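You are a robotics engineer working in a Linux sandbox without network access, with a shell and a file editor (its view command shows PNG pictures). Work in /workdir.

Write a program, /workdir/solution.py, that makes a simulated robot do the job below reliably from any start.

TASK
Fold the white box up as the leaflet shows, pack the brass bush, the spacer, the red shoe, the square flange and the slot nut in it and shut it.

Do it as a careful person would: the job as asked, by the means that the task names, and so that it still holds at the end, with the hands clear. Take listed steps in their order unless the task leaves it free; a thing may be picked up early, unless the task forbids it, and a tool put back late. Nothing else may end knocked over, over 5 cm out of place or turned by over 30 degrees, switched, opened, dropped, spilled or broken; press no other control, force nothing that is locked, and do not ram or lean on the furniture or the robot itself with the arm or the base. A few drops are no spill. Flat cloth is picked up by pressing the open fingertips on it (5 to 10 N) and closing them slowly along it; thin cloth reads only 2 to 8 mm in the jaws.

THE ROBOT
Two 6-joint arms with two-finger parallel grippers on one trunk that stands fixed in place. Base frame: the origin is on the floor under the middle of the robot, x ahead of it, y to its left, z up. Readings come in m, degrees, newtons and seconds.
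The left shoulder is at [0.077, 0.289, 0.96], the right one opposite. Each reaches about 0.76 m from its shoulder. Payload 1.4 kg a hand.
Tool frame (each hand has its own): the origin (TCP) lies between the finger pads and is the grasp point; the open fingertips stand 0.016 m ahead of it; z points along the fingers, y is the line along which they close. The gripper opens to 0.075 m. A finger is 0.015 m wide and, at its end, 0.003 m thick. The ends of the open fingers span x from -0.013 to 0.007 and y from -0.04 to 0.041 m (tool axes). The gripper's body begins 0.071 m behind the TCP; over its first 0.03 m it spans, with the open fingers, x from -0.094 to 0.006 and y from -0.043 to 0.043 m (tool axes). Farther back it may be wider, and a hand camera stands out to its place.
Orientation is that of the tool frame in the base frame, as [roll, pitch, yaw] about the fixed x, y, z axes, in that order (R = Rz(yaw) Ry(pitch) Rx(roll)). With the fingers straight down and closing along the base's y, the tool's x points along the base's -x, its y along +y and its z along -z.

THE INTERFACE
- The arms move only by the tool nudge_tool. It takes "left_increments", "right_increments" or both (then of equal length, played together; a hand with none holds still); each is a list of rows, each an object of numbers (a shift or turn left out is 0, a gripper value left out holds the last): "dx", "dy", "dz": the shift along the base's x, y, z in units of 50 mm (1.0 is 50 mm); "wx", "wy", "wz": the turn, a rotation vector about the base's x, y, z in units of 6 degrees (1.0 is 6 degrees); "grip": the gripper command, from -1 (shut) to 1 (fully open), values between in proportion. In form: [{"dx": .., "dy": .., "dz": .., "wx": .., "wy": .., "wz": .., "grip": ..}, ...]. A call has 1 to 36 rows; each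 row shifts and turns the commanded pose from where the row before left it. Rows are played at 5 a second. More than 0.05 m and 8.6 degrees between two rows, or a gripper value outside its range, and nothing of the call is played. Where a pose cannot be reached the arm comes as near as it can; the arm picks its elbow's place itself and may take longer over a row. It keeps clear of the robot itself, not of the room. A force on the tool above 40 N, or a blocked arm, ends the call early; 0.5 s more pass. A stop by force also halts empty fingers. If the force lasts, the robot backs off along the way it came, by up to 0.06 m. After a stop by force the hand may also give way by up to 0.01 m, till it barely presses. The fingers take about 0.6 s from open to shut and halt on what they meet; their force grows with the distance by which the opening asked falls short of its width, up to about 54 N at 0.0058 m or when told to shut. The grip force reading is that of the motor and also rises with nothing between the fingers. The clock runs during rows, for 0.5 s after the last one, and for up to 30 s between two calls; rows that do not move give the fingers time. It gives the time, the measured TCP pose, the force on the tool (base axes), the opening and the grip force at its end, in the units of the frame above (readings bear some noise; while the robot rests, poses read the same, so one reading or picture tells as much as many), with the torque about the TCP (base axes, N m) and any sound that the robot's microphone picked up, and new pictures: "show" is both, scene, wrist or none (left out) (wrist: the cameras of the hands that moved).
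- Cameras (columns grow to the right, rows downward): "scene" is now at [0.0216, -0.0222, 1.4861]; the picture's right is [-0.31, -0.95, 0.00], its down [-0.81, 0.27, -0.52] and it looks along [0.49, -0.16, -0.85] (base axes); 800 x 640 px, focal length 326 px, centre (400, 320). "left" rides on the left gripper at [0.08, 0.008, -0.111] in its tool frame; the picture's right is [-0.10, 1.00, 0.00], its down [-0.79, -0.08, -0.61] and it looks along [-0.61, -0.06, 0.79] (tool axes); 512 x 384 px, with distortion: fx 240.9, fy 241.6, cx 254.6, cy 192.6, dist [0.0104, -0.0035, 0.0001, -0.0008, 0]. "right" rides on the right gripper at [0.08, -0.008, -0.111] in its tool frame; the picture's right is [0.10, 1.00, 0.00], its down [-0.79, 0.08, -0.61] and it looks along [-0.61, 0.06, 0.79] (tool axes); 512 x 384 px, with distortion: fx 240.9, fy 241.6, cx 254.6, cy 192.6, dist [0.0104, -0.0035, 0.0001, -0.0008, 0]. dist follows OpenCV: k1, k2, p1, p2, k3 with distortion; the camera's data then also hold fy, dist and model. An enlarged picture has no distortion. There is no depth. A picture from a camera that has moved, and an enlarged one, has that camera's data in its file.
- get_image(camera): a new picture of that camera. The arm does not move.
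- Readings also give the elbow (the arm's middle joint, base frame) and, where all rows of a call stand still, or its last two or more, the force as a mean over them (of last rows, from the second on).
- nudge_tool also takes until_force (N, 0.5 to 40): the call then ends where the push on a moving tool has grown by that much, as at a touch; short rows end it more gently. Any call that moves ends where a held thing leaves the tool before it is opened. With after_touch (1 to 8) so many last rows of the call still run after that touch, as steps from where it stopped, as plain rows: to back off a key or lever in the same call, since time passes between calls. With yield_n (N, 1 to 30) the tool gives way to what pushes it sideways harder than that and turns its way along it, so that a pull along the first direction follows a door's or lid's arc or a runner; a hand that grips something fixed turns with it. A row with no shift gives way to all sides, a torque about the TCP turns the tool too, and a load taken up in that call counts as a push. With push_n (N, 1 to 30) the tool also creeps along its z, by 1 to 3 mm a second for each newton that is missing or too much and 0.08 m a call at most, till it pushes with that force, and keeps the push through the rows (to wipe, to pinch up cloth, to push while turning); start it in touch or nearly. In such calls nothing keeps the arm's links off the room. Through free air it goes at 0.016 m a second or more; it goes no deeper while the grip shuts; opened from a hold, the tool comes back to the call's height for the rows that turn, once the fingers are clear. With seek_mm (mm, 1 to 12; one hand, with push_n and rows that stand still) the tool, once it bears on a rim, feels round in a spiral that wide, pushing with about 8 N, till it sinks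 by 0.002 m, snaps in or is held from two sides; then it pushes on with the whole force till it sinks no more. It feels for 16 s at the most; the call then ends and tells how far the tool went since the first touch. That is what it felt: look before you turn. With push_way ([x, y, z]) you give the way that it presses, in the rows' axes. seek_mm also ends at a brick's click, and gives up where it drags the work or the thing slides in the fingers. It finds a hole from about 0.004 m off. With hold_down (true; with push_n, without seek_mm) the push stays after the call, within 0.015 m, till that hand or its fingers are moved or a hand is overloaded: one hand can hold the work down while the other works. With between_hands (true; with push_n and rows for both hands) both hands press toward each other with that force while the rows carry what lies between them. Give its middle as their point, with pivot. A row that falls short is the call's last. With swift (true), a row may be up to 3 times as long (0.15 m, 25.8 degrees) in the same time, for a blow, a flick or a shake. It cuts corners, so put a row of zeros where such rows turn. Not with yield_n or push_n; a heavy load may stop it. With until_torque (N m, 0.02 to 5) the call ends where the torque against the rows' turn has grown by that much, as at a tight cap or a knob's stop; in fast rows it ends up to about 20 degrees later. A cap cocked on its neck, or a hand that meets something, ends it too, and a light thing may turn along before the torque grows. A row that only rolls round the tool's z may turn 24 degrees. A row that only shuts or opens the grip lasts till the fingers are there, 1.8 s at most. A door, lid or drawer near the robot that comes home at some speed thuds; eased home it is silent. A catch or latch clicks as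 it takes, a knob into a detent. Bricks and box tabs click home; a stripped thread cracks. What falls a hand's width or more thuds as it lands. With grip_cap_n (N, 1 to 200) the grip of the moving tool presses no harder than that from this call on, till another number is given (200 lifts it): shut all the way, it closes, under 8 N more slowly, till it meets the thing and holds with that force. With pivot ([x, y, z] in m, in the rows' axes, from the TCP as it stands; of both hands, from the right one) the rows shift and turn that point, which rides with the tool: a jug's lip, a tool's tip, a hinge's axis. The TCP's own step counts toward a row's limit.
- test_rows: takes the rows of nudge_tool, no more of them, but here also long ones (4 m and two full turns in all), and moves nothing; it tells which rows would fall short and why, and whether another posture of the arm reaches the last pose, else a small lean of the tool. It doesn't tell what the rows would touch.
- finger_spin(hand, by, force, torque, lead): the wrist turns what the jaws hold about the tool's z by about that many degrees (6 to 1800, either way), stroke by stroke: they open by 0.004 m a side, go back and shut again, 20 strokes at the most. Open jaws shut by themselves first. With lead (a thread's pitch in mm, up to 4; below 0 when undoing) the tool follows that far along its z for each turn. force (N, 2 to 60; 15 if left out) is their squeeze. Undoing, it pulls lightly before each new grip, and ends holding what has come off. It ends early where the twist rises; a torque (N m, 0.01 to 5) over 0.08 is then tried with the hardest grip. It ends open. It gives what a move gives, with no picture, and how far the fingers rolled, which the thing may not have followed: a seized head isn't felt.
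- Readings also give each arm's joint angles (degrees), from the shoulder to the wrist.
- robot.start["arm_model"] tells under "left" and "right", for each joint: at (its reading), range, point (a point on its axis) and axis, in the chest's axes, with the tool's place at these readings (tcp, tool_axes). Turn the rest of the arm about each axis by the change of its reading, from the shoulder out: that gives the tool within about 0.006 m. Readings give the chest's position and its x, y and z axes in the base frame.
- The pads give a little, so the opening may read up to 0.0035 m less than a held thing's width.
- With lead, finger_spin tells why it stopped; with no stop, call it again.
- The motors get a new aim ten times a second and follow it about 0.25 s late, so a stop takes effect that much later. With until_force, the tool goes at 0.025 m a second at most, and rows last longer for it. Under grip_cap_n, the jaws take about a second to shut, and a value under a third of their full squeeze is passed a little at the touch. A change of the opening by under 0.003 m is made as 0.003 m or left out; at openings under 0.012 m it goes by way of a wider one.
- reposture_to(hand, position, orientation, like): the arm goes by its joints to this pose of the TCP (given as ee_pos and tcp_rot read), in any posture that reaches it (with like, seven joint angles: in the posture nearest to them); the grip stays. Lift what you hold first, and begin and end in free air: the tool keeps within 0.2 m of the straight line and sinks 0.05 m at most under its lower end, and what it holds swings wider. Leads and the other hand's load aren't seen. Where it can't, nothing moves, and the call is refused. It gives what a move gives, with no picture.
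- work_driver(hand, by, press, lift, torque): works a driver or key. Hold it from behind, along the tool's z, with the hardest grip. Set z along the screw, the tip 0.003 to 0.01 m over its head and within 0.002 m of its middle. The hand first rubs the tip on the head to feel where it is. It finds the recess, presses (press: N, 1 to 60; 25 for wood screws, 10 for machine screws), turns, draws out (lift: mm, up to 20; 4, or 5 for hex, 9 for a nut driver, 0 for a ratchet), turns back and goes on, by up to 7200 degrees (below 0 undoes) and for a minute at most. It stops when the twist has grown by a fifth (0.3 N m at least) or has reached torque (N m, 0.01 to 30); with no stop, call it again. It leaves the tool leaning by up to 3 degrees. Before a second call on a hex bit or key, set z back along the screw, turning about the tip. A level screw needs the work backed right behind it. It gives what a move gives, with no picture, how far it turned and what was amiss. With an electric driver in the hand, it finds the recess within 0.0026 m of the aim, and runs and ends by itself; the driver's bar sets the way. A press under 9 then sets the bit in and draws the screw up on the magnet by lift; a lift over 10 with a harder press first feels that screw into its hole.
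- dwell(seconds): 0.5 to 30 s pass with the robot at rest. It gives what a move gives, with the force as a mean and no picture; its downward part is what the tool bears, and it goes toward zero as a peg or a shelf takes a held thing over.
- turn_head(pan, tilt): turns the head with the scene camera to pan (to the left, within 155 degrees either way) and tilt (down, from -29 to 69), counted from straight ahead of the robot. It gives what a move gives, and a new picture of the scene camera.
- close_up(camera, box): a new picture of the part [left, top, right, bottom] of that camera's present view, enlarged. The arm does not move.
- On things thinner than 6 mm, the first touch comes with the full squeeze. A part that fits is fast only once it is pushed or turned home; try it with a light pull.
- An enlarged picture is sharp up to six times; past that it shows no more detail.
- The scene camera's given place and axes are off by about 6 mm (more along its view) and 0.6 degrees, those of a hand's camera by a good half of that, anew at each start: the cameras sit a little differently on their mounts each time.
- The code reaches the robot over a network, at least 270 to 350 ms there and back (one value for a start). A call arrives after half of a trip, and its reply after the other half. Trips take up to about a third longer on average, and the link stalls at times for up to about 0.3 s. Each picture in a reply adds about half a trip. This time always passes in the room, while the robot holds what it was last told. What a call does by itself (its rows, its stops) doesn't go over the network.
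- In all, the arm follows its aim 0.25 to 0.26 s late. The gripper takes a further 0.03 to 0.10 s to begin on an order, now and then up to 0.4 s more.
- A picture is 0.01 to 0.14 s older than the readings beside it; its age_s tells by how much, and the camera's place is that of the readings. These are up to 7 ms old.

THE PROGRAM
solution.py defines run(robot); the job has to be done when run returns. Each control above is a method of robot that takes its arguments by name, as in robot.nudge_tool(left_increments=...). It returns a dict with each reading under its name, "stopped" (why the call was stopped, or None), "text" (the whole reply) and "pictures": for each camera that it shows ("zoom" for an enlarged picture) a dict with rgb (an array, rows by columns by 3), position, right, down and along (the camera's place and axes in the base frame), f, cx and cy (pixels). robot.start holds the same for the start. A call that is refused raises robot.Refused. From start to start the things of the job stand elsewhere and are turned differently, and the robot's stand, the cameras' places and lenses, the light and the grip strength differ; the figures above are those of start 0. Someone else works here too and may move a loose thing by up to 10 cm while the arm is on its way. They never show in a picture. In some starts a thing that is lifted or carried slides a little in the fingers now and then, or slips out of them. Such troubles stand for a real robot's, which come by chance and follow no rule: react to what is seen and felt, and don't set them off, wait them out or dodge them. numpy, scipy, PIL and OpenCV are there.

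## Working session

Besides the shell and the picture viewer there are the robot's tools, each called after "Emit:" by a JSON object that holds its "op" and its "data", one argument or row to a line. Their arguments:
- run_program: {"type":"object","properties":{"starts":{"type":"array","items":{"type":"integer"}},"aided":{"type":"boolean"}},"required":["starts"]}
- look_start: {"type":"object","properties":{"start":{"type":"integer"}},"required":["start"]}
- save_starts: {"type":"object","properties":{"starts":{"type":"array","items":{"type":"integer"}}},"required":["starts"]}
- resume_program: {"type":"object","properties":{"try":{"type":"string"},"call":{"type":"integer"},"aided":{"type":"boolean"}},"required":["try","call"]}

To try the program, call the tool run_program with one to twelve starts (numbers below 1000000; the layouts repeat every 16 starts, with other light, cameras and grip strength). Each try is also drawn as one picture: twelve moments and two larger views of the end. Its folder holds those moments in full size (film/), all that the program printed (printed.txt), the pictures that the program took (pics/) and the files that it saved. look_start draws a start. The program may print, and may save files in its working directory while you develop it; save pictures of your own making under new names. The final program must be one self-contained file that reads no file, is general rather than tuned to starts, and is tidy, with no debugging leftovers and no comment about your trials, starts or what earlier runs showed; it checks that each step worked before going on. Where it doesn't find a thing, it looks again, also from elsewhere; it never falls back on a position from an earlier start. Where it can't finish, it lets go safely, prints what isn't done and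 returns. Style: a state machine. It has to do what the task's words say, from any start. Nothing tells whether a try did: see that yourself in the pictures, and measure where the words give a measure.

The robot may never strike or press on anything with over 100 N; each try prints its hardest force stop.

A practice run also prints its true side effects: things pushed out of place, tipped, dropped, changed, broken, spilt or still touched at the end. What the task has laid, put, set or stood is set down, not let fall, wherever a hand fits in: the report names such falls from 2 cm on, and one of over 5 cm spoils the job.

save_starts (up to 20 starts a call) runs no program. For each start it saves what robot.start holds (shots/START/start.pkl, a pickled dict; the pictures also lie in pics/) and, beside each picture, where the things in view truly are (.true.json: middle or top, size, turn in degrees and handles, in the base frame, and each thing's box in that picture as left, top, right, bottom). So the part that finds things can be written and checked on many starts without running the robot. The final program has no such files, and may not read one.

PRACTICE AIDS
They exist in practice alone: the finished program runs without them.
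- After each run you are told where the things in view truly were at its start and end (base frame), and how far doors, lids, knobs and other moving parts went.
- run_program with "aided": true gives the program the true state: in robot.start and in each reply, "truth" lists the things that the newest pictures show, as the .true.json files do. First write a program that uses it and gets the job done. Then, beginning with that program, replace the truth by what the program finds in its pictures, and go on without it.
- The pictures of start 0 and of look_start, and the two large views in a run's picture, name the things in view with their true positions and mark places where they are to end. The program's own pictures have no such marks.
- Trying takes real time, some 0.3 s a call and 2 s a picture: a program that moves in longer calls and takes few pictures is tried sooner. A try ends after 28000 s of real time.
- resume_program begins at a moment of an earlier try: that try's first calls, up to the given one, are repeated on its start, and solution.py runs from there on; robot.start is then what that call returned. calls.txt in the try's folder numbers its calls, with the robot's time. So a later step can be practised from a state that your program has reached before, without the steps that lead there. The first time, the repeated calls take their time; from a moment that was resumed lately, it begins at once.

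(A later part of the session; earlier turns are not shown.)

```bash
cd /workdir; cat dev/src/e_job.py
```

```text
# ------------------------------------------------------------------------------------------ skills

class Hands(Eyes):
    """What the hands can do to the box and the parts."""

    carried = goal = None
    measured = latched = pressed = False

    def off_place(self, slack):
        x, y, _ = self.box.origin - self.goal.origin
        return max(-x / 0.008, x / 0.015, abs(y) / 0.015, abs(self.box.yaw - self.goal.yaw) / 4) > slack

    def posture(self, arm, options, needs):
        """The first of the options for which the arm easily reaches all ways that needs(option) gives."""
        margins = []
        for option in options:
            margins.append(arm.margin(needs(option)))
            if margins[-1] > 12:
                return option
        if max(margins) < 0:
            raise Setback(f"the {arm.name} arm cannot reach the box")
        return options[int(np.argmax(margins))]

    def inward(self, arm, lean):
        """Jaws across the box, fingers leaning from the arm's own end of the box toward its middle."""
        own = Y if arm is self.left else -Y
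        return tilt(-own, lean) @ hanging(own)

    def approach(self, arm, way, flap=None):
        """Travels to a way over the box and looks at the box from there."""
        self.travel(arm, way, rest=2, grip_cap_n=200)
        self.locate_by(arm, flap)

    def calibrate(self, arm, spots):
        """Learns the arm's errors from hand camera pictures of the blank, taken at (x, y, z, orientation)."""
        for *point, R in spots:
            way = self.box.way(vec(*point), R, fingertip(R), gap=OPEN)
            if arm.margin([way]) > 3:
                self.travel(arm, way, rest=2)
                self.check_hand(arm)
        self.park(arm)

    def touch(self, arm, way, heights, y=0.0):
        """Lowers a fingertip through heights and on to the card, till the arm bears on it; learns the height there."""
        step = arm.give(way(CARD), 7)
        depths = 1.6 * step - 1.5 + np.clip(step, 1.2, 3) * np.arange(6)
        ways = [way(height) for height in (*heights, *np.arange(heights[-1] - 4, CARD - depths[0], -4))]
        for depth in depths:
            self.move(arm, [*ways, way(CARD - depth)], rest=1)
            ways = []
            if arm.effort()[2] < -10 * arm.vigour:
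                return arm.feel(self.table + CARD / 1000, y)
        raise Setback(f"the {arm.name} hand does not find the card")

    def hold(self, arm, x, y, push=18):
        """Pins the card to the table with the shut fingers."""
        def way(R, height, push=0):
            return self.box.way(vec(x, y, height), R, fingertip(R), -push * Z, 0)

        options = [tilt(X, ahead) @ self.inward(arm, lean) for lean in (43, 35) for ahead in (0, 12, 24)]
        R = self.posture(arm, options, lambda R: [way(R, 0), way(R, 90)])
        self.approach(arm, way(R, 90))
        deep = CARD - max(arm.give(way(R, CARD), 9), 4)
        self.move(arm, [way(R, height) for height in (15, *np.arange(8, deep, -4), deep, deep)] + [way(R, CARD - 1, push)])
        if push > 10:
            arm.feel(self.table + CARD / 1000)

    def clamp(self):
        """Holds the box by pinching the front wall with the left hand, one finger standing on the floor."""
        def way(R, height, gap, push=0):
            return self.box.way(vec(0, 78, height), R, fingertip(R), -push * Z, gap)

        arm = self.left
        R = self.posture(arm, [ahead(lean) for lean in (18, 26, 34)], lambda R: [way(R, 0, 0), way(R, 90, 0)])
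        self.approach(arm, way(R, 90, 36))
        self.move(arm, [way(R, 35, 36), way(R, 30, 24), way(R, 8, 24), way(R, 6, 0)], rest=4, grip_cap_n=10)
        if not 6 < arm.gap < 14:
            raise Setback("the front wall is not in the jaws")
        self.move(arm, [way(R, 5, 0, 3), way(R, 5, 0, 15)])

    def unclamp(self):
        arm = self.left
        self.move(arm, [Way(arm.aim.p + 0.002 * Z, arm.aim.R, gap) for gap in (0, 0, 24)], rest=3)
        self.move(arm, [Way(arm.aim.p + self.box.R @ step / 1000, arm.aim.R) for step in (vec(0, 2, 56), vec(0, 110, 85))],
                  grip_cap_n=200)

    def drag(self, pivot, shift, spin):
        """Draws the blank along with the right fingertips: by a shift, and by a turn about one of its points."""
        def way(R, share, height=CARD - 0.3, push=0, pull=0):
            box, soon = (self.box.moved(pivot, part * shift, part * spin) for part in (share, share + 0.01))
            spot = vec(0, -240 if spin else -100, height)
            force = pull * unit(soon.place(spot) - box.place(spot)) @ box.R - push * Z
            return box.way(spot, R, fingertip(R), force, 0)

        arm = self.right
        options = [turn(Z, heading) @ ahead(lean) for lean in (0, 14, 28) for heading in (0, 25, -25)]
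        R = self.posture(arm, options, lambda R: [way(R, share, height) for share in (0, 1) for height in (0, 70)])
        self.travel(arm, way(R, 0, 70))
        self.touch(arm, functools.partial(way, R, 0), (15, 8))
        self.move(arm, [way(R, 0, push=15)] + [way(R, share, push=15, pull=8) for share in np.linspace(0, 1, 9)],
                  step=10, rest=2)
        self.move(arm, [way(R, 1, push=15)], rest=1)
        self.box = self.box.moved(pivot, shift, spin)
        self.rise(arm, 70)

    def rocking(self, flap, R, behind, rock, gap, push=17, height=CARD - 0.3, jaws=None, brace=0):
        """The way at which one finger stands behind a crease and the hand is rocked so that the other is lifted."""
        rocked, foot = tilt(flap.out, rock) @ R, flap.hinge * (1, 1, 0) - behind * flap.out + height * Z
        tip = fingertip(rocked, -np.sign(R[:, 1] @ flap.out) * gap / 2)
        return self.box.way(foot, rocked, tip, -push * Z - brace * flap.out, jaws)

    def curl(self, arm, flap, R, angle):
        """Bends a flap farther with one hand, by one stroke.

        One finger stands on the card behind the crease and the other is drawn against the flap. The hand
        rocks on the standing finger, which lifts the flap by its edge. A flap that is steep enough slides
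        on the finger, and the closing jaws take it over.
        """
        length = flap.length
        outer, overhangs = np.sign(R[:, 1] @ flap.out), self.box.place(flap.hinge + length * flap.out)[0] < self.edge - 0.005
        rock = min(angle - 55, 12) if angle > 55 else -6 if overhangs else -4
        behind = min(OPEN * cos(rock) - 6 - length * cos(angle), flap.room)
        way = functools.partial(self.rocking, flap, R, behind)
        most = min(40, 30 + 2 * angle, np.degrees(np.arcsin(min((length - 14) / behind, 1))))
        most = next((rock for rock in np.arange(most, 14, -3) if arm.margin([way(rock, 60), way(rock, 30)]) > 2), 14)
        self.touch(arm, lambda height: way(rock, OPEN, 0, height, OPEN), (length * sin(angle) + 25, 14, 8), -outer * OPEN / 2)
        self.move(arm, [way(rock, OPEN)], rest=1)
        foot, free = (self.box.local(arm.finger(side * OPEN / 2)) for side in (-outer, outer))
        rock, behind = max(rock, np.degrees((free - foot)[2] / OPEN)) + 0.5, (flap.hinge - foot) @ flap.out
        push = 17 + np.clip(arm.give(way(rock, OPEN), 10) - 5, 0, 4)
        way = functools.partial(self.rocking, flap, R, behind, brace=flap.brace, push=push)
        contact, least = length * sin(angle - rock) - behind * sin(rock), max(behind - length + 12, 16)
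        touch = min(behind * cos(rock) + length * cos(angle - rock), OPEN)
        with contextlib.suppress(Slip):
            self.move(arm, [way(rock, touch)] * 3 + [way(rock, touch, jaws=touch - (7 if angle < 45 else 3))], rest=3,
                      grip_cap_n=11 if angle < 15 or angle > 35 and flap.brace > 1 else 8)
            span = arm.gap - length * cos(angle - rock) if angle < 45 else behind
            rocks = np.linspace(rock, most, 8)[1:]
            lifts = np.minimum((contact + span * sin(rocks)) / length, 1)
            gaps = np.maximum(span * cos(rocks) + length * np.sqrt(1 - lifts ** 2), least)
            stroke = list(zip(rocks, gaps))
            if lifts[-1] > 0.85:
                stroke += [(most, gap) for gap in np.linspace(gaps[-1], least, 5)[1:]]
            stroke = stroke[:1] + [(rock, gap) for rock, gap in stroke[1:] if flap.press
                                   or gap > span * cos(rock) + length * cos(flap.peak - rock)]
            rock, gap = stroke[-1]
            self.move(arm, [way(*step, jaws=step[1] - 6) for step in stroke], rest=1, holding=True)
            if flap.press and not flap.brace > 1 and behind > 2 - length * cos(flap.peak) and arm.gap < least + 6:
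                point = flap.hinge + (length - 12) * (cos(flap.peak) * flap.out + sin(flap.peak) * Z) + CARD / 2 * Z
                self.move(arm, [self.box.way(point, R, fingertip(R, outer * gap / 2), -flap.press * Z)], rest=2, swing=5)
                self.move(arm, [way(rock, gap, push=10, brace=0)], swing=5)
        way = functools.partial(way, brace=0)
        self.move(arm, [way(rock, opening, push=8, jaws=opening) for opening in np.arange(OPEN, arm.gap - 1, -12)[::-1]]
                  + [way(rock, OPEN, push=0, jaws=OPEN), way(rock / 2, OPEN, push=0, height=length + 10)], grip_cap_n=200)

    def sweep(self, arm, flap, R, first):
        """Takes a flap whose edge is up over to its peak with one finger: first by its edge, then by its back.

        The front wall is heaved up on the way, which puts the greater load on the lower of the top strip's creases.
        """
        out, length = flap.out, flap.length
        under, start = np.clip(length * sin(first) - 4, 3, 14), max(first - 10, 0)

        def way(angle, push=0, clear=0, height=0):
            heave = flap.heave * np.interp(angle, (5, 50, 100, 125, 150), (0, 0.5, 1, 0.75, 0.45))
            hinge, hand = flap.hinge + WALL * ((cos(heave) - 1) * out + sin(heave) * Z), tilt(out, heave / 2 - 8) @ R
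            along, behind = cos(angle) * out + sin(angle) * Z, sin(angle) * out - cos(angle) * Z
            point = hinge + length * along - under * Z if angle < 90 else (
                hinge + (length - np.interp(angle, (100, 150), (13, 7))) * along)
            against = out if angle < 90 else behind
            point = np.maximum(point + CARD / 2 * behind + clear * against, (-np.inf, -np.inf, -1.5)) + height * Z
            return self.box.way(point, hand, fingertip(hand, np.sign(R[:, 1] @ out) * OPEN / 2), -push * against, OPEN)

        self.move(arm, [way(start, 0, 6 + first / 8, height) for height in (35, 9, 1.5, 0)])
        self.move(arm, [way(angle, 6 if 35 < angle < 75 else 5) for angle in (start, *np.arange(start, flap.peak, 10))],
                  step=15, rest=1)
        self.move(arm, [way(flap.peak, flap.press)], rest=2)
        self.move(arm, [way(angle, 0, 4) for angle in np.linspace(flap.peak - 10, set_after(flap.peak) - 15, 6)])
        self.rise(arm, 50)

    def bend(self, arm, name, stroke, options, done):
        """Works on a flap, stroke by stroke, until done() holds."""
        def way(R, rock, height):
            return self.box.way(flap.hinge + height * Z, tilt(flap.out, rock) @ R, fingertip(R), gap=OPEN)

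        flap = FLAPS[name]
        R = self.posture(arm, options, lambda R: [way(R, -8, 0), way(R, 26, 15)])
        for _ in range(8):
            if done():
                return R
            self.approach(arm, arm.above(way(R, 0, 0), 75), name)
            if self.off_place(3):
                raise Setback("the box has left its place")
            if not done():
                stroke(arm, flap, R, self.box.slope(name))
        raise Setback(f"the {name} does not stay bent")

    def is_set(self, name, slack=0):
        """Whether a flap keeps the angle that it needs; of a side, the ears must have given way as well."""
        ears = [abs(self.box.angles[f"{name} {end} ear"]) for end in ("front", "back") if name in SIDES]
        return self.box.slope(name) > FLAPS[name].enough - slack and (not ears or max(ears) > 27 - slack)

    def fold_ear(self, arm, side, end, peak):
        """Takes an ear round, first with the outer finger, then with the inner one, and pinches it against its side."""
        name, lean = f"{side} {end} ear", self.box.angles[side]
        outward, hinge, flat = PANELS[side].out, PANELS[name].hinge, PANELS[name].out
        root = hinge + 16 * (cos(lean) * outward + sin(lean) * Z)
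        inward = cos(lean) * Z - sin(lean) * outward

        def way(R, angle, finger, clear=0, height=0, radius=37):
            along, behind = cos(angle) * flat + sin(angle) * inward, sin(angle) * flat - cos(angle) * inward
            point, gap = root + radius * along + (clear + 3 + 4 * sin(angle)) * behind, 50 if finger > 0 else 70
            point[2] = root[2] + height
            return self.box.way(point, R, fingertip(R, finger * np.sign(R[:, 1] @ outward) * gap / 2), gap=gap)

        def pinch(R, gap):
            return self.box.way(root - 34 * flat - max(gap - 6, 0) / 2 * outward, R, fingertip(R), gap=gap)

        def upright(R, height, away=0):
            point = height * Z + (85 + away) * outward + 45 * flat
            return self.box.way(point, R, fingertip(R, np.sign(R[:, 1] @ outward) * 35), gap=70)

        first = self.box.angles[name]
        options = [tilt(-outward, tip) @ self.inward(arm, lean) for tip in (6, 0, -6) for lean in (40, 30, 45)]
        R = self.posture(arm, options, lambda R: [way(R, first, 1, 18, 65), way(R, first, 1, 18), pinch(R, 0),
                                                  way(R, 15, -1, radius=70), way(R, 90, -1, 10, 65)])
        self.approach(arm, way(R, first, 1, 18, 65))
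        self.move(arm, [way(R, first, 1, 18)] * 2 + [way(R, angle, 1) for angle in np.linspace(first, 105, 9)]
                  + [way(R, 70, 1), way(R, 20, 1, radius=70)], step=15)
        self.move(arm, [way(R, 15, -1, radius=70)] + [way(R, angle, -1) for angle in range(35, 141, 15)], step=15)
        self.move(arm, [pinch(R, CARD + 40 * np.tan(np.radians(180 - peak)))], rest=4)
        self.move(arm, [way(R, angle, -1) for angle in (150, 135, 120, 100, 75)])
        self.rise(arm, 55)
        self.move(arm, [upright(R, 71, 25), upright(R, 36, 25), upright(R, 36), upright(R, 36), upright(R, 36, 25)])
        self.rise(arm, 45)
        self.expect(**{name: set_after(peak)})

    def on_lid(self, R, swing, reach, gap=0, push=0, away=0, backing=0):
        """The way at which the right hand's front finger pushes the lid, which has swung up this far with the back."""
        along, behind, back = turn(-X, swing) @ -Y, turn(-X, swing) @ -Z, min(swing, 90)
        edge = PANELS["back"].hinge + WALL * (sin(back) * Z - cos(back) * Y) + LID * along + 2 * behind
        point = edge - (LID - reach) * turn(-X, max(swing, 73)) @ -Y - away * Y
        point[2] = max(point[2], 8)
        way = self.box.way(point, R, fingertip(R, gap / 2 + 2), -push * behind, gap)
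        return way._replace(load=way.load + self.box.way(point, R, fingertip(R, -gap / 2), backing * Y).load)

    def route(self, name, targets):
        """An arm and a grip that can take a part to the first possible of the targets, or None.

        A target is a place and the headings that the hand may have there.
        """
        part, spot, edges = PARTS[name], self.parts[name], self.box.edges()
        others = np.vstack([self.box.place(edges[edges[:, 2] > 8]), vec(self.edge, self.line, self.table) + NEIGHBOURS,
                            *(crown(other, at) for other, at in self.parts.items() if other != name)])

        def best(arm, place, headings, lean, gap, room):
            ways = {heading: grip(place, heading, lean, min(gap, OPEN)) for heading in headings}
            scores = {heading: min(clearance(way, others) - room, 8) for heading, way in ways.items()}
            scores = {heading: min(score, arm.margin([ways[heading], arm.above(ways[heading], 70)]) - 3)
                      for heading, score in scores.items() if score > 0}
            return max((heading for heading in scores if scores[heading] > 0), key=scores.get, default=None)

        @functools.cache
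        def taking(arm, lean, across):
            ray = spot.p - arm.points[0]
            radial = np.degrees(np.arctan2(ray[1], ray[0]))
            headings = radial + vec(0, 25, -25, 50, -50, 75, -75) if part.round else (
                radial + wrap(spot.yaw + across - radial, 180) + vec(0, 180, -180))
            return best(arm, spot.p, headings, lean, part.span(across) + 22, 2)

        for (place, headings), lean, across, arm in itertools.product(
                targets, (21, 28, 35, 41, 47), (0,) if part.round else (0, 90), self.arms):
            heading = taking(arm, lean, across)
            if heading is not None:
                final = best(arm, place, headings, lean, part.span(across) + 8, -1)
                if final is not None:
                    return arm, lean, across, heading, place, final
        return None

    def transfer(self, name, targets):
        """Moves a part to one of the targets; false if none can be reached."""
        route = self.route(name, targets)
        if not route:
            return False
        arm, lean, across, heading, place, final = route
        part, before = PARTS[name], self.parts[name]
        wide = min(part.span(across) + 22, OPEN)
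        self.travel(arm, arm.above(grip(before.p, heading, lean, wide), 70), rest=2, grip_cap_n=200)
        for height in (28, 0):
            spot = self.find_part(name, arm)
            taking = grip(spot.p, heading + (0 if part.round else wrap(spot.yaw - before.yaw, 90)), lean, wide)
            self.move(arm, [arm.above(taking, height + 25), arm.above(taking, height)], step=15, rest=2)
        self.move(arm, [taking._replace(gap=0)], rest=4)
        if arm.gap < 10:
            raise Setback(f"the {name} is not in the jaws")
        self.carried = arm, taking._replace(gap=None)
        self.move(arm, [arm.above(self.carried[1], 64)], holding=True)
        laying = grip(place, final, lean, None)
        self.travel(arm, arm.above(laying, 64), holding=True)
        self.set_down(arm, laying)
        self.parts[name] = Spot(place, final - across)
        return True

    def set_down(self, arm, way):
        self.move(arm, [arm.above(way, 30), arm.above(way, -1)], step=15, rest=2, holding=True)
        self.carried = None
        self.move(arm, [arm.aim._replace(gap=arm.gap + 10)], rest=3)
        self.rise(arm, 70)

    def let_go(self):
        """Puts back a part that is still in the jaws, opens the hands and lifts them clear."""
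        if self.carried:
            (arm, way), self.carried = self.carried, None
            if arm.gap > 10:
                self.rise(arm, max(1000 * (way.p - arm.aim.p)[2] + 64, 5))
                self.travel(arm, arm.above(way, 64))
                self.set_down(arm, way)
        for arm in self.arms:
            height = 1000 * (arm.aim.p[2] - self.table)
            if height < 150:
                self.move(arm, [arm.aim._replace(gap=arm.gap + 30 * (arm.gap > 1), load=np.zeros(6))], rest=2, grip_cap_n=200)
                self.rise(arm, max(120 - height, 40))

    def is_free(self, name, place, yaw):
        """Whether a part would stand clear of the others at a place."""
        own = crown(name, Spot(place, yaw)) @ CIRCLE.T
        return all((own.min(0) - (crown(other, spot) @ CIRCLE.T).max(0)).max() > 0.003
                   for other, spot in self.parts.items() if other != name)

    def set_aside(self, name, places):
        """Moves a part to the first of the places that has room for it; false if it cannot be done."""
        free = [place for place in places if all(
            np.linalg.norm((place - spot.p)[:2]) > 0.006 + (PARTS[name].length + PARTS[other].length) / 1900
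            for other, spot in self.parts.items() if other != name)]
        return self.transfer(name, [(place, (0, -20, 20, -40)) for place in free])
```

```bash
cd /workdir; cat dev/src/d_eyes.py dev/src/c_vision.py
```

```text
# ---------------------------------------------------------------------------------------- looking

TABLE = 0.74
FROM_AFAR = (32, 24, 16, 12, 8, 6, 4, 3, 2, 2)


def grid(xs, ys, z, step):
    return corners(np.arange(*xs, step), np.arange(*ys, step), [z])


class Eyes(Cell):
    """Keeps track of the box and the parts."""

    def __init__(self, robot):
        super().__init__(robot)
        self.box, self.parts = None, {}

    def expect(self, **angles):
        self.box = self.box.changed(**angles)

    def box_view(self):
        return self.scene_view(self.box.place(-50 * Y), 0.32)

    def find_blank(self):
        """Finds the flat blank, and from its known shape the table's height and the scene camera's tilt."""
        self.scene_error = np.zeros(6)
        for side in (-0.08, -0.25, 0.1):
            self.face(vec(0.42, side, TABLE))
            self.box = self.scene_view().slide(Box(0.45, side - 0.08, 0, TABLE), 0.27, 45)
            view = self.box_view()
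            fit = view.fit(view.slide(self.box, 0.03, 6), self.box.origin, vec(12, 12, 40, 12, 12, 20) / 1000, 1,
                           reaches=FROM_AFAR[2:])
            if match(fit.edges) > 0.7:
                break
        else:
            raise Setback("the flat blank is not in sight")
        eye = view.camera["position"]
        shift = corrected(view.camera, fit.correction, self.box.origin)["position"] - eye
        self.scene_error = np.r_[fit.correction[:2], 0, 0, 0, np.clip(shift[2], -0.018, 0.018)]
        self.table = TABLE - shift[2] + self.scene_error[5]
        self.box = Box(*(fit.box.origin - shift)[:2], fit.box.yaw, self.table)
        self.locate()

    def find_line(self):
        """Finds the yellow line that ends this job's part of the table; it begins at the table's front edge."""
        view, xs, ys = self.scene_view(), np.arange(0.1, 0.7, 0.003), np.arange(0, 0.55, 0.003)
        uv = project(view.camera, corners(xs, ys, [self.table]).reshape(len(xs), len(ys), 3))
        yellow = (sample(view.tone[..., 1] - view.tone[..., 2], uv) > 0.6) & view.shows(uv)
        counts = np.convolve(yellow.sum(0), np.ones(7) / 7, "same")
        if counts.max() < 30:
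            raise Setback("the yellow line is not in sight")
        column = counts.argmax()
        self.edge, self.line = xs[yellow[:, max(column - 3, 0):column + 4].any(1).argmax()], ys[column]

    def locate(self, suspect=BENDS):
        """Finds the box and the angles of its creases with the scene camera."""
        suspect = [name for name in suspect if name not in SIDES or self.box.angles[name + " front ear"] < 45]
        for view, reach, flaps in ((self.box_view, 0.03, suspect), (self.box_view, 0.16, ()), (self.box_view, 0.03, suspect)):
            box, share = view().track(self.box, self.box.origin, vec(2, 2, 40, 8, 8, 1) / 1000, reach, suspect=flaps)
            if share > 0.75 or reach > 0.1:
                self.box = box
            if share > 0.75 and flaps:
                return
        raise Setback("the box is not seen as it should be")

    def locate_by(self, arm, flap=None):
        """Finds the box, and the angle of a flap, with a hand's camera."""
        view, about = self.hand_view(arm), vec(*arm.finger()[:2], self.table)
        for reach in (0.024, 0.05):
            box, share = view.track(self.box, about, vec(12, 12, 40, 8, 8, 2) / 1000, reach, [flap] if flap else [])
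            if share > 0.72:
                seen = {name: box.angles[name] for name in PANELS if flap and hangs_on(name, next(iter(BENDS[flap][0])))}
                self.box = Box(*box.origin[:2], box.yaw, self.table, {**self.box.angles, **seen})
                return
        raise Setback(f"the {arm.name} hand does not see the box as it should be")

    def check_hand(self, arm):
        """Learns an arm's errors from where its camera sees the box."""
        view, hand = self.hand_view(arm), arm.pose().p
        spread, slid = np.repeat([0.08, 0.02], 3) / min(1 + len(arm.lessons), 5), view.slide(self.box, 0.03, 9)
        guess = np.r_[0, 0, np.radians(self.box.yaw - slid.yaw), self.box.place(slid.local(hand)) - hand]
        fit = max((view.fit(self.box, hand, spread, 1, start, reaches) for start in (0 * guess, guess)
                   for reaches in (FROM_AFAR, FROM_AFAR[3:])), key=lambda fit: merit(fit.edges))
        if match(fit.edges) > 0.72:
            weight = np.linalg.cholesky(np.linalg.inv(4 * fit.doubt + np.diag(np.repeat([0.002, 0.0007], 3) ** 2))).T
            arm.learn(weight @ arm.basis(arm.q), weight @ fit.correction)
        return fit

    def outlooks(self):
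        """Views of the work place: first from the head, then from the hands, which see behind the box's walls."""
        yield self.box_view()
        yield self.scene_view(vec(self.edge + 0.2, self.line - 0.13, self.table), 0.3)
        for arm, y in ((self.left, 100), (self.right, -150)):
            self.travel(arm, self.box.way(vec(40, y, 170), ahead(0), np.zeros(3), gap=OPEN), rest=2)
            view = self.hand_view(arm)
            self.park(arm)
            yield view

    def find_parts(self):
        places = grid((self.edge + 0.005, self.edge + 0.52), (self.line - 0.8, self.line + 0.13), self.table, 0.005)
        ground = grid((self.edge + 0.02, self.edge + 0.33), (self.line - 0.65, self.line), self.table, 0.01)
        found = dict.fromkeys(PARTS, (None, 0))
        for number, view in enumerate(self.outlooks()):
            tint = view.tint(self.box, ground)
            for name in PARTS:
                if found[name][1] < (0.8 if number < 2 else 0.55):
                    found[name] = max(found[name], view.seek(name, tint, self.box, places), key=lambda option: option[1])
            worst = min(found, key=lambda name: found[name][1])
            if found[worst][1] > (0.55 if number else 0.8):
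                break
        if found[worst][1] < 0.42:
            raise Setback(f"the {worst} is not in sight")
        self.parts = {name: spot for name, (spot, _) in found.items()}

    def find_part(self, name, arm):
        """Where the hand has to go for a part. What its camera cannot tell, the distance, is kept from the head's view."""
        view, before = self.hand_view(arm), self.parts[name].p
        ground = grid((max(before[0] - 0.1, self.edge), before[0] + 0.1), before[1] + vec(-0.1, 0.1), self.table, 0.01)
        places = grid(before[0] + vec(-0.04, 0.04), before[1] + vec(-0.04, 0.04), self.table, 0.005)
        spot, score = view.seek(name, view.tint(self.box, ground), self.box, places)
        if score < 0.4 or np.linalg.norm(spot.p - before) > 0.03:
            raise Setback(f"the {name} is no longer in its place")
        ray = unit(spot.p - view.camera["position"])
        return Spot(spot.p - ray / ray[2] * np.clip((spot.p - before) @ ray * ray[2], -0.005, 0.005), spot.yaw)


# ------------------------------------------------------------------------------------------ vision

def project(camera, points):
    ray = (points - camera["position"]) @ np.c_[camera["right"], camera["down"], camera["along"]]
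    depth = np.maximum(ray[..., 2], 1e-3)
    x, y = ray[..., 0] / depth, ray[..., 1] / depth
    if "dist" in camera:
        k1, k2, p1, p2 = camera["dist"][:4]
        r = np.minimum(x * x + y * y, 4)
        grow = 1 + k1 * r + k2 * r * r
        x, y = x * grow + 2 * p1 * x * y + p2 * (r + 2 * x * x), y * grow + p1 * (r + 2 * y * y) + 2 * p2 * x * y
    return np.stack([camera["cx"] - 0.5 + camera["f"] * x, camera["cy"] - 0.5 + camera.get("fy", camera["f"]) * y], -1)


def corrected(camera, correction, about):
    """The camera turned about a point by the first three numbers and shifted by the last three."""
    R = exp_rot(correction[:3])
    return dict(camera, position=R @ (camera["position"] - about) + about + correction[3:],
                **{axis: R @ camera[axis] for axis in ("right", "down", "along")})


def sample(image, uv):
    return map_coordinates(image, [uv[..., 1], uv[..., 0]], order=1, mode="nearest")


def paint_hull(mask, camera, points):
    ahead = (points - camera["position"]) @ camera["along"] > 0.01
    if ahead.sum() > 2:
        hull = cv2.convexHull(np.clip(project(camera, points[ahead]), -2e4, 2e4).astype("i4"))
        cv2.fillConvexPoly(mask, hull, 1)


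# Points of the box's rim as a picture shows them: their numbers and places in the base frame, the nearest edge's
# place and normal in the picture, how clear that edge is (0 to 1) and a weight for its length.
Edges = namedtuple("Edges", "chosen points uv normal clear weight")

# A box and a correction of the camera that match a picture, the correction's covariance, and the edges found.
Fit = namedtuple("Fit", "box correction doubt edges")

# For each flap the angles that are tried when it is not seen where it should be.
BENDS = {**{side: [{side: angle} for angle in np.arange(0, 112, 2.5)]
            + [{side: angle, side + " front ear": ear, side + " back ear": ear}
               for angle in np.arange(70, 101, 2.5) for ear in (-12, -25, -38)] for side in SIDES},
         "back": [{"back": back, "lid": lid} for back in range(0, 94, 3) for lid in range(0, 96, 4) if lid < back + 20],
         "top": [{"front": front, "top": min(0.9 * slope, 60 + slope / 7), "inner": slope - min(0.9 * slope, 60 + slope / 7)}
                 for front in range(0, 94, 5) for slope in range(0, 181, 5) if slope < 125 + front],
         **{name: [{name: angle} for angle in range(-60, 115, 3)] for name in PANELS if name.endswith(" ear")},
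         **{name: [{name: angle} for angle in np.arange(0, 115, 2.5)] for name in LID_FLAPS}}


def merit(edges):
    return edges.weight @ (edges.clear - 0.4)


def match(edges, among=True):
    """The share of these edges that were found; it is low if there are only few."""
    return np.sum(edges.weight * among * (edges.clear > 0.3)) / (np.sum(edges.weight * among) + 3)


class View:
    """A picture with its camera's best known pose and a mask of what the robot itself hides."""

    def __init__(self, camera, hulls):
        self.camera, self.heeded = camera, np.arange(len(RIM_PANEL))
        self.tone = np.log(cv2.GaussianBlur(camera["rgb"].astype("f4"), (0, 0), 0.7) + 12)
        self.white = 1.7 * self.tone[..., 2] - 0.7 * self.tone[..., 0]
        hidden = np.zeros(self.white.shape, "u1")
        for hull in hulls:
            paint_hull(hidden, camera, hull)
        self.hidden = cv2.dilate(hidden, np.ones((15, 15), "u1"))
        self.hidden[:4] = self.hidden[-4:] = self.hidden[:, :4] = self.hidden[:, -4:] = 1

    def shows(self, uv):
        return sample(self.hidden, uv) == 0

    def outline(self, box, camera, stride=1):
        """Where white card should be seen to end: rim numbers, places, and directions away from the white and along it.

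        A cut edge that faces the camera is a brown band, which may have white on either side.
        """
        chosen, eye = self.heeded[::stride], box.local(camera["position"])
        R, t = (part[RIM_PANEL[chosen]] for part in box.frames)
        middle, outward = (np.einsum("nij,nj->ni", R, flat[chosen]) for flat in (RIM_POINT, RIM_NORMAL))
        sight, cut = unit(eye - middle - t), RIM_CUT[chosen, None]
        face = R[:, :, 2] * np.sign(dot(sight, R[:, :, 2]))
        along = np.cross(face, outward)
        away = unit(np.cross(along, sight))
        front, back = (middle + t + CARD / 2 * side for side in (np.where(cut, face, away), -face))
        in_view = (1 - box.covers(eye, front)) * np.linalg.norm(eye - front, axis=1) < 1.8
        band = cut[:, 0] & (dot(sight, outward)[:, 0] > 0.3)
        inside, beyond = (np.isfinite(box.covers(eye, place)) for place in (front - 1.5 * away, middle + t + 3 * away))
        first, second = in_view & inside & (band | ~beyond), in_view & band & beyond
        chosen, points, away, along = (np.concatenate([a[first], b[second]]) for a, b in (
            (chosen, chosen), (front, back), (away, -away), (along, along)))
        return chosen, box.place(points), away @ box.R.T, along @ box.R.T

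    def edges(self, box, camera, reach, stride=1):
        """Looks for an edge within reach (pixels) of each point of the outline."""
        chosen, points, *directions = self.outline(box, camera, stride)
        uv, away, along = (project(camera, points + step / 1000) for step in (0, *directions))
        normal = unit(along - uv)[:, ::-1] * (1, -1)
        normal *= np.sign(dot(away - uv, normal))
        offsets = np.arange(-reach - 1.5, reach + 1.51, 0.5)
        profile = sample(self.white, uv[:, None] + offsets[:, None] * normal[:, None])
        drop, offsets = profile[:, :-4] - profile[:, 4:], offsets[3:-3]
        before, peak, after = drop[:, :-2], drop[:, 1:-1], drop[:, 2:]
        clear = np.clip((peak - 0.04) / 0.2, 0, 1) * (peak >= np.maximum(before, after)) * np.exp(-(offsets / reach) ** 2)
        best = np.arange(len(uv)), np.argmax(clear, 1)
        bulge = np.minimum(before[best] - 2 * peak[best] + after[best], -1e-6)
        offset = offsets[best[1]] + 0.25 * np.clip((before[best] - after[best]) / bulge, -2, 2)
        seen, weight = self.shows(uv), np.minimum(np.linalg.norm(along - uv, axis=1), 1.5)
        return Edges(*(part[seen] for part in (chosen, points, uv + offset[:, None] * normal, normal, clear[best], weight)))

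    def slide(self, box, reach, swing):
        """The box where the contrast across its outline is best, within a reach (m) and a swing (degrees)."""
        _, points, away, _ = self.outline(box, self.camera, 6)
        count, middle, best = int(np.clip(reach / 0.012, 6, 24)), points.mean(0), []
        shifts = corners(*[np.linspace(-reach, reach, 2 * count + 1)] * 2, [0])
        for spin in np.linspace(-swing, swing, 2 * int(max(swing / 3, 3)) + 1):
            inner, outer = (project(self.camera, (points + side * (0.002 + 0.6 * reach / count) * away - middle) @ turn(Z, spin).T
                                    + middle + shifts[:, None]) for side in (-1, 1))
            step = np.clip(sample(self.white, inner) - sample(self.white, outer), -0.5, 0.5)
            scores = ((step - 0.12) * (self.shows(inner) & self.shows(outer))).sum(1)
            best.append((scores.max(), spin, shifts[scores.argmax()]))
        _, spin, shift = max(best, key=lambda option: option[0])
        box = box.moved(box.local(middle), shift, spin)
        return self.slide(box, 0.018, 4) if reach > 0.03 else box

    def fit(self, box, about, spread, bend, correction=np.zeros(6), reaches=(8, 6, 4, 3, 2, 2)):
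        """Fits a correction of the camera about a point, and the creases' angles; spread and bend are their priors."""
        scale = np.r_[spread, 0, np.full(len(PANELS) - 1, bend)]
        numbers, first = np.r_[correction / spread, np.zeros(len(PANELS))], box
        for reach in reaches:
            camera = corrected(self.camera, (numbers * scale)[:6], about)
            edges, (R, t) = self.edges(box, camera, reach), box.frames
            uv, *moved = (((project(camera, edges.points + step) - edges.uv) * edges.normal).sum(1) for step in (0, *1e-4 * np.eye(3)))
            slope = (np.transpose(moved) - uv[:, None]) / 1e-4
            hinges = box.place(np.einsum("nij,nj->ni", R, [panel.hinge for panel in PANELS.values()]) + t)
            axes = np.einsum("nij,nj->ni", R, [np.cross(panel.out, Z) for panel in PANELS.values()]) @ box.R.T
            swing = (np.cross(axes, edges.points[:, None] - hinges) * slope[:, None]).sum(2) * CARRIED[RIM_PANEL[edges.chosen]]
            J = np.c_[np.cross(slope, edges.points - about), -slope, np.radians(swing)] * scale
            misses = uv - J @ numbers
            for _ in range(4):
                weight = edges.weight * (edges.clear > 0.1) / (1 + ((misses + J @ numbers) * 4 / reach) ** 2)
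                covariance = np.linalg.inv(J.T * weight @ J + np.eye(len(scale)))
                numbers = -covariance @ (J.T * weight @ misses)
            box = first.changed(**{name: first.angles[name] + change for name, change in zip(PANELS, (numbers * scale)[6:])})
        correction = (numbers * scale)[:6]
        return Fit(box, correction, covariance[:6, :6] * np.outer(spread, spread),
                   self.edges(box, corrected(self.camera, correction, about), 2))

    def search(self, fit, flap, about, spread):
        """The best of a fit and of those that start from other likely angles of a flap."""
        camera, fits = corrected(self.camera, fit.correction, about), [self.fit(fit.box, about, spread, 6, fit.correction)]
        options = sorted((fit.box.changed(**angles) for angles in BENDS[flap]),
                         key=lambda option: -merit(self.edges(option, camera, 5, 2)))
        for _ in range(3):
            fits.append(self.fit(options[0], about, spread, 6, fit.correction))
            options = [option for option in options
                       if max(abs(option.angles[name] - options[0].angles[name]) for name in PANELS) > 8]
        best = max(fits, key=lambda fit: merit(fit.edges))
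        return best if merit(best.edges) > merit(fits[0].edges) + 2 else fits[0]

    def track(self, box, about, spread, reach, bent=(), suspect=()):
        """The box as this picture shows it, within reach (m) of where it was, and the share of its outline that matches.

        The bent flaps are searched at all angles, the suspect ones only if they are not seen where they should be.
        """
        rest = copy.copy(self)
        rest.heeded = np.flatnonzero(~CARRIED[:, np.isin(list(PANELS), bent)].any(1)[RIM_PANEL])
        starts = box, rest.slide(box, reach, 4 + 150 * reach)
        fit = max((rest.fit(start, about, spread, 5) for start in starts), key=lambda fit: merit(fit.edges))
        for flap in (*bent, *suspect):
            if flap in bent or match(fit.edges, np.isin(list(PANELS), list(BENDS[flap][0]))[RIM_PANEL[fit.edges.chosen]]) < 0.7:
                fit = self.search(fit, flap, about, spread)
        found = fit.box.moved(fit.box.local(about), -fit.correction[3:], -np.degrees(fit.correction[2]))
        return found, match(fit.edges)

    def tint(self, box, ground):
        """Redness, blueness and brightness of each pixel, against those of the wood at the bare ones of some places."""
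        uv = project(self.camera, ground)
        uv = uv[self.shows(uv) & np.isinf(box.covers(box.local(self.camera["position"]), box.local(ground)))]
        if not len(uv):
            raise Setback("no bare table is in view")
        red, green, blue = (tone - np.median(sample(tone, uv)) for tone in self.tone.transpose(2, 0, 1))
        return np.dstack([red - green, blue - green, (red + green + blue) / 3])

    def seek(self, name, tint, box, places):
        """Where among the places (5 mm apart) a part's colour ends along its outline, and how well (0 to 1)."""
        def scores(places, yaws, width):
            table = []
            for yaw in yaws:
                points, out = part.silhouette(yaw, places.mean(0) - self.camera["position"])
                inner, outer = (sample(unlike, project(self.camera, places[:, None] + (points + side * out) / 1000))
                                for side in (-width, width))
                table.append((np.clip(outer - inner, -1, 1) * np.clip(3 - inner, 0, 1)).mean(1))
            return np.array(table)

        def refine(place, yaw):
            place = place + CARD / 1000 * Z * np.isfinite(box.covers(box.local(place + Z), box.local(place[None])))
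            near = place + corners(*[np.arange(-0.006, 0.0061, 0.001)] * 2, [0])
            yaws = vec(0) if part.round else yaw + np.arange(-15, 16, 3)
            table = scores(near, yaws, 1.5) + scores(near, yaws, 3)
            weight = np.exp(40 * (table - table.max()))
            return Spot(np.average(near, 0, weight.sum(0)), np.average(yaws, 0, weight.sum(1))), table.max() / 2

        part = PARTS[name]
        unlike = np.where(self.hidden, 9, np.linalg.norm((tint - part.colour) / part.tolerance, axis=2))
        alike = (sample(unlike, project(self.camera, places[:, None] + (11 * CIRCLE[::4] + 12 * Z) / 1000)) < 2.5).sum(1)
        places, found = places[alike >= min(3, alike.max())], []
        yaws = vec(0) if part.round else np.arange(0, 90 if part.span(0) == part.span(90) else 180, 15)
        table = scores(places, yaws, 3.5)
        for _ in range(3):
            turned, best = np.unravel_index(table.argmax(), table.shape)
            found.append(refine(places[best], yaws[turned]))
            table[:, np.linalg.norm(places - places[best], axis=1) < 0.02] = -1
        return max(found, key=lambda option: option[1])
```

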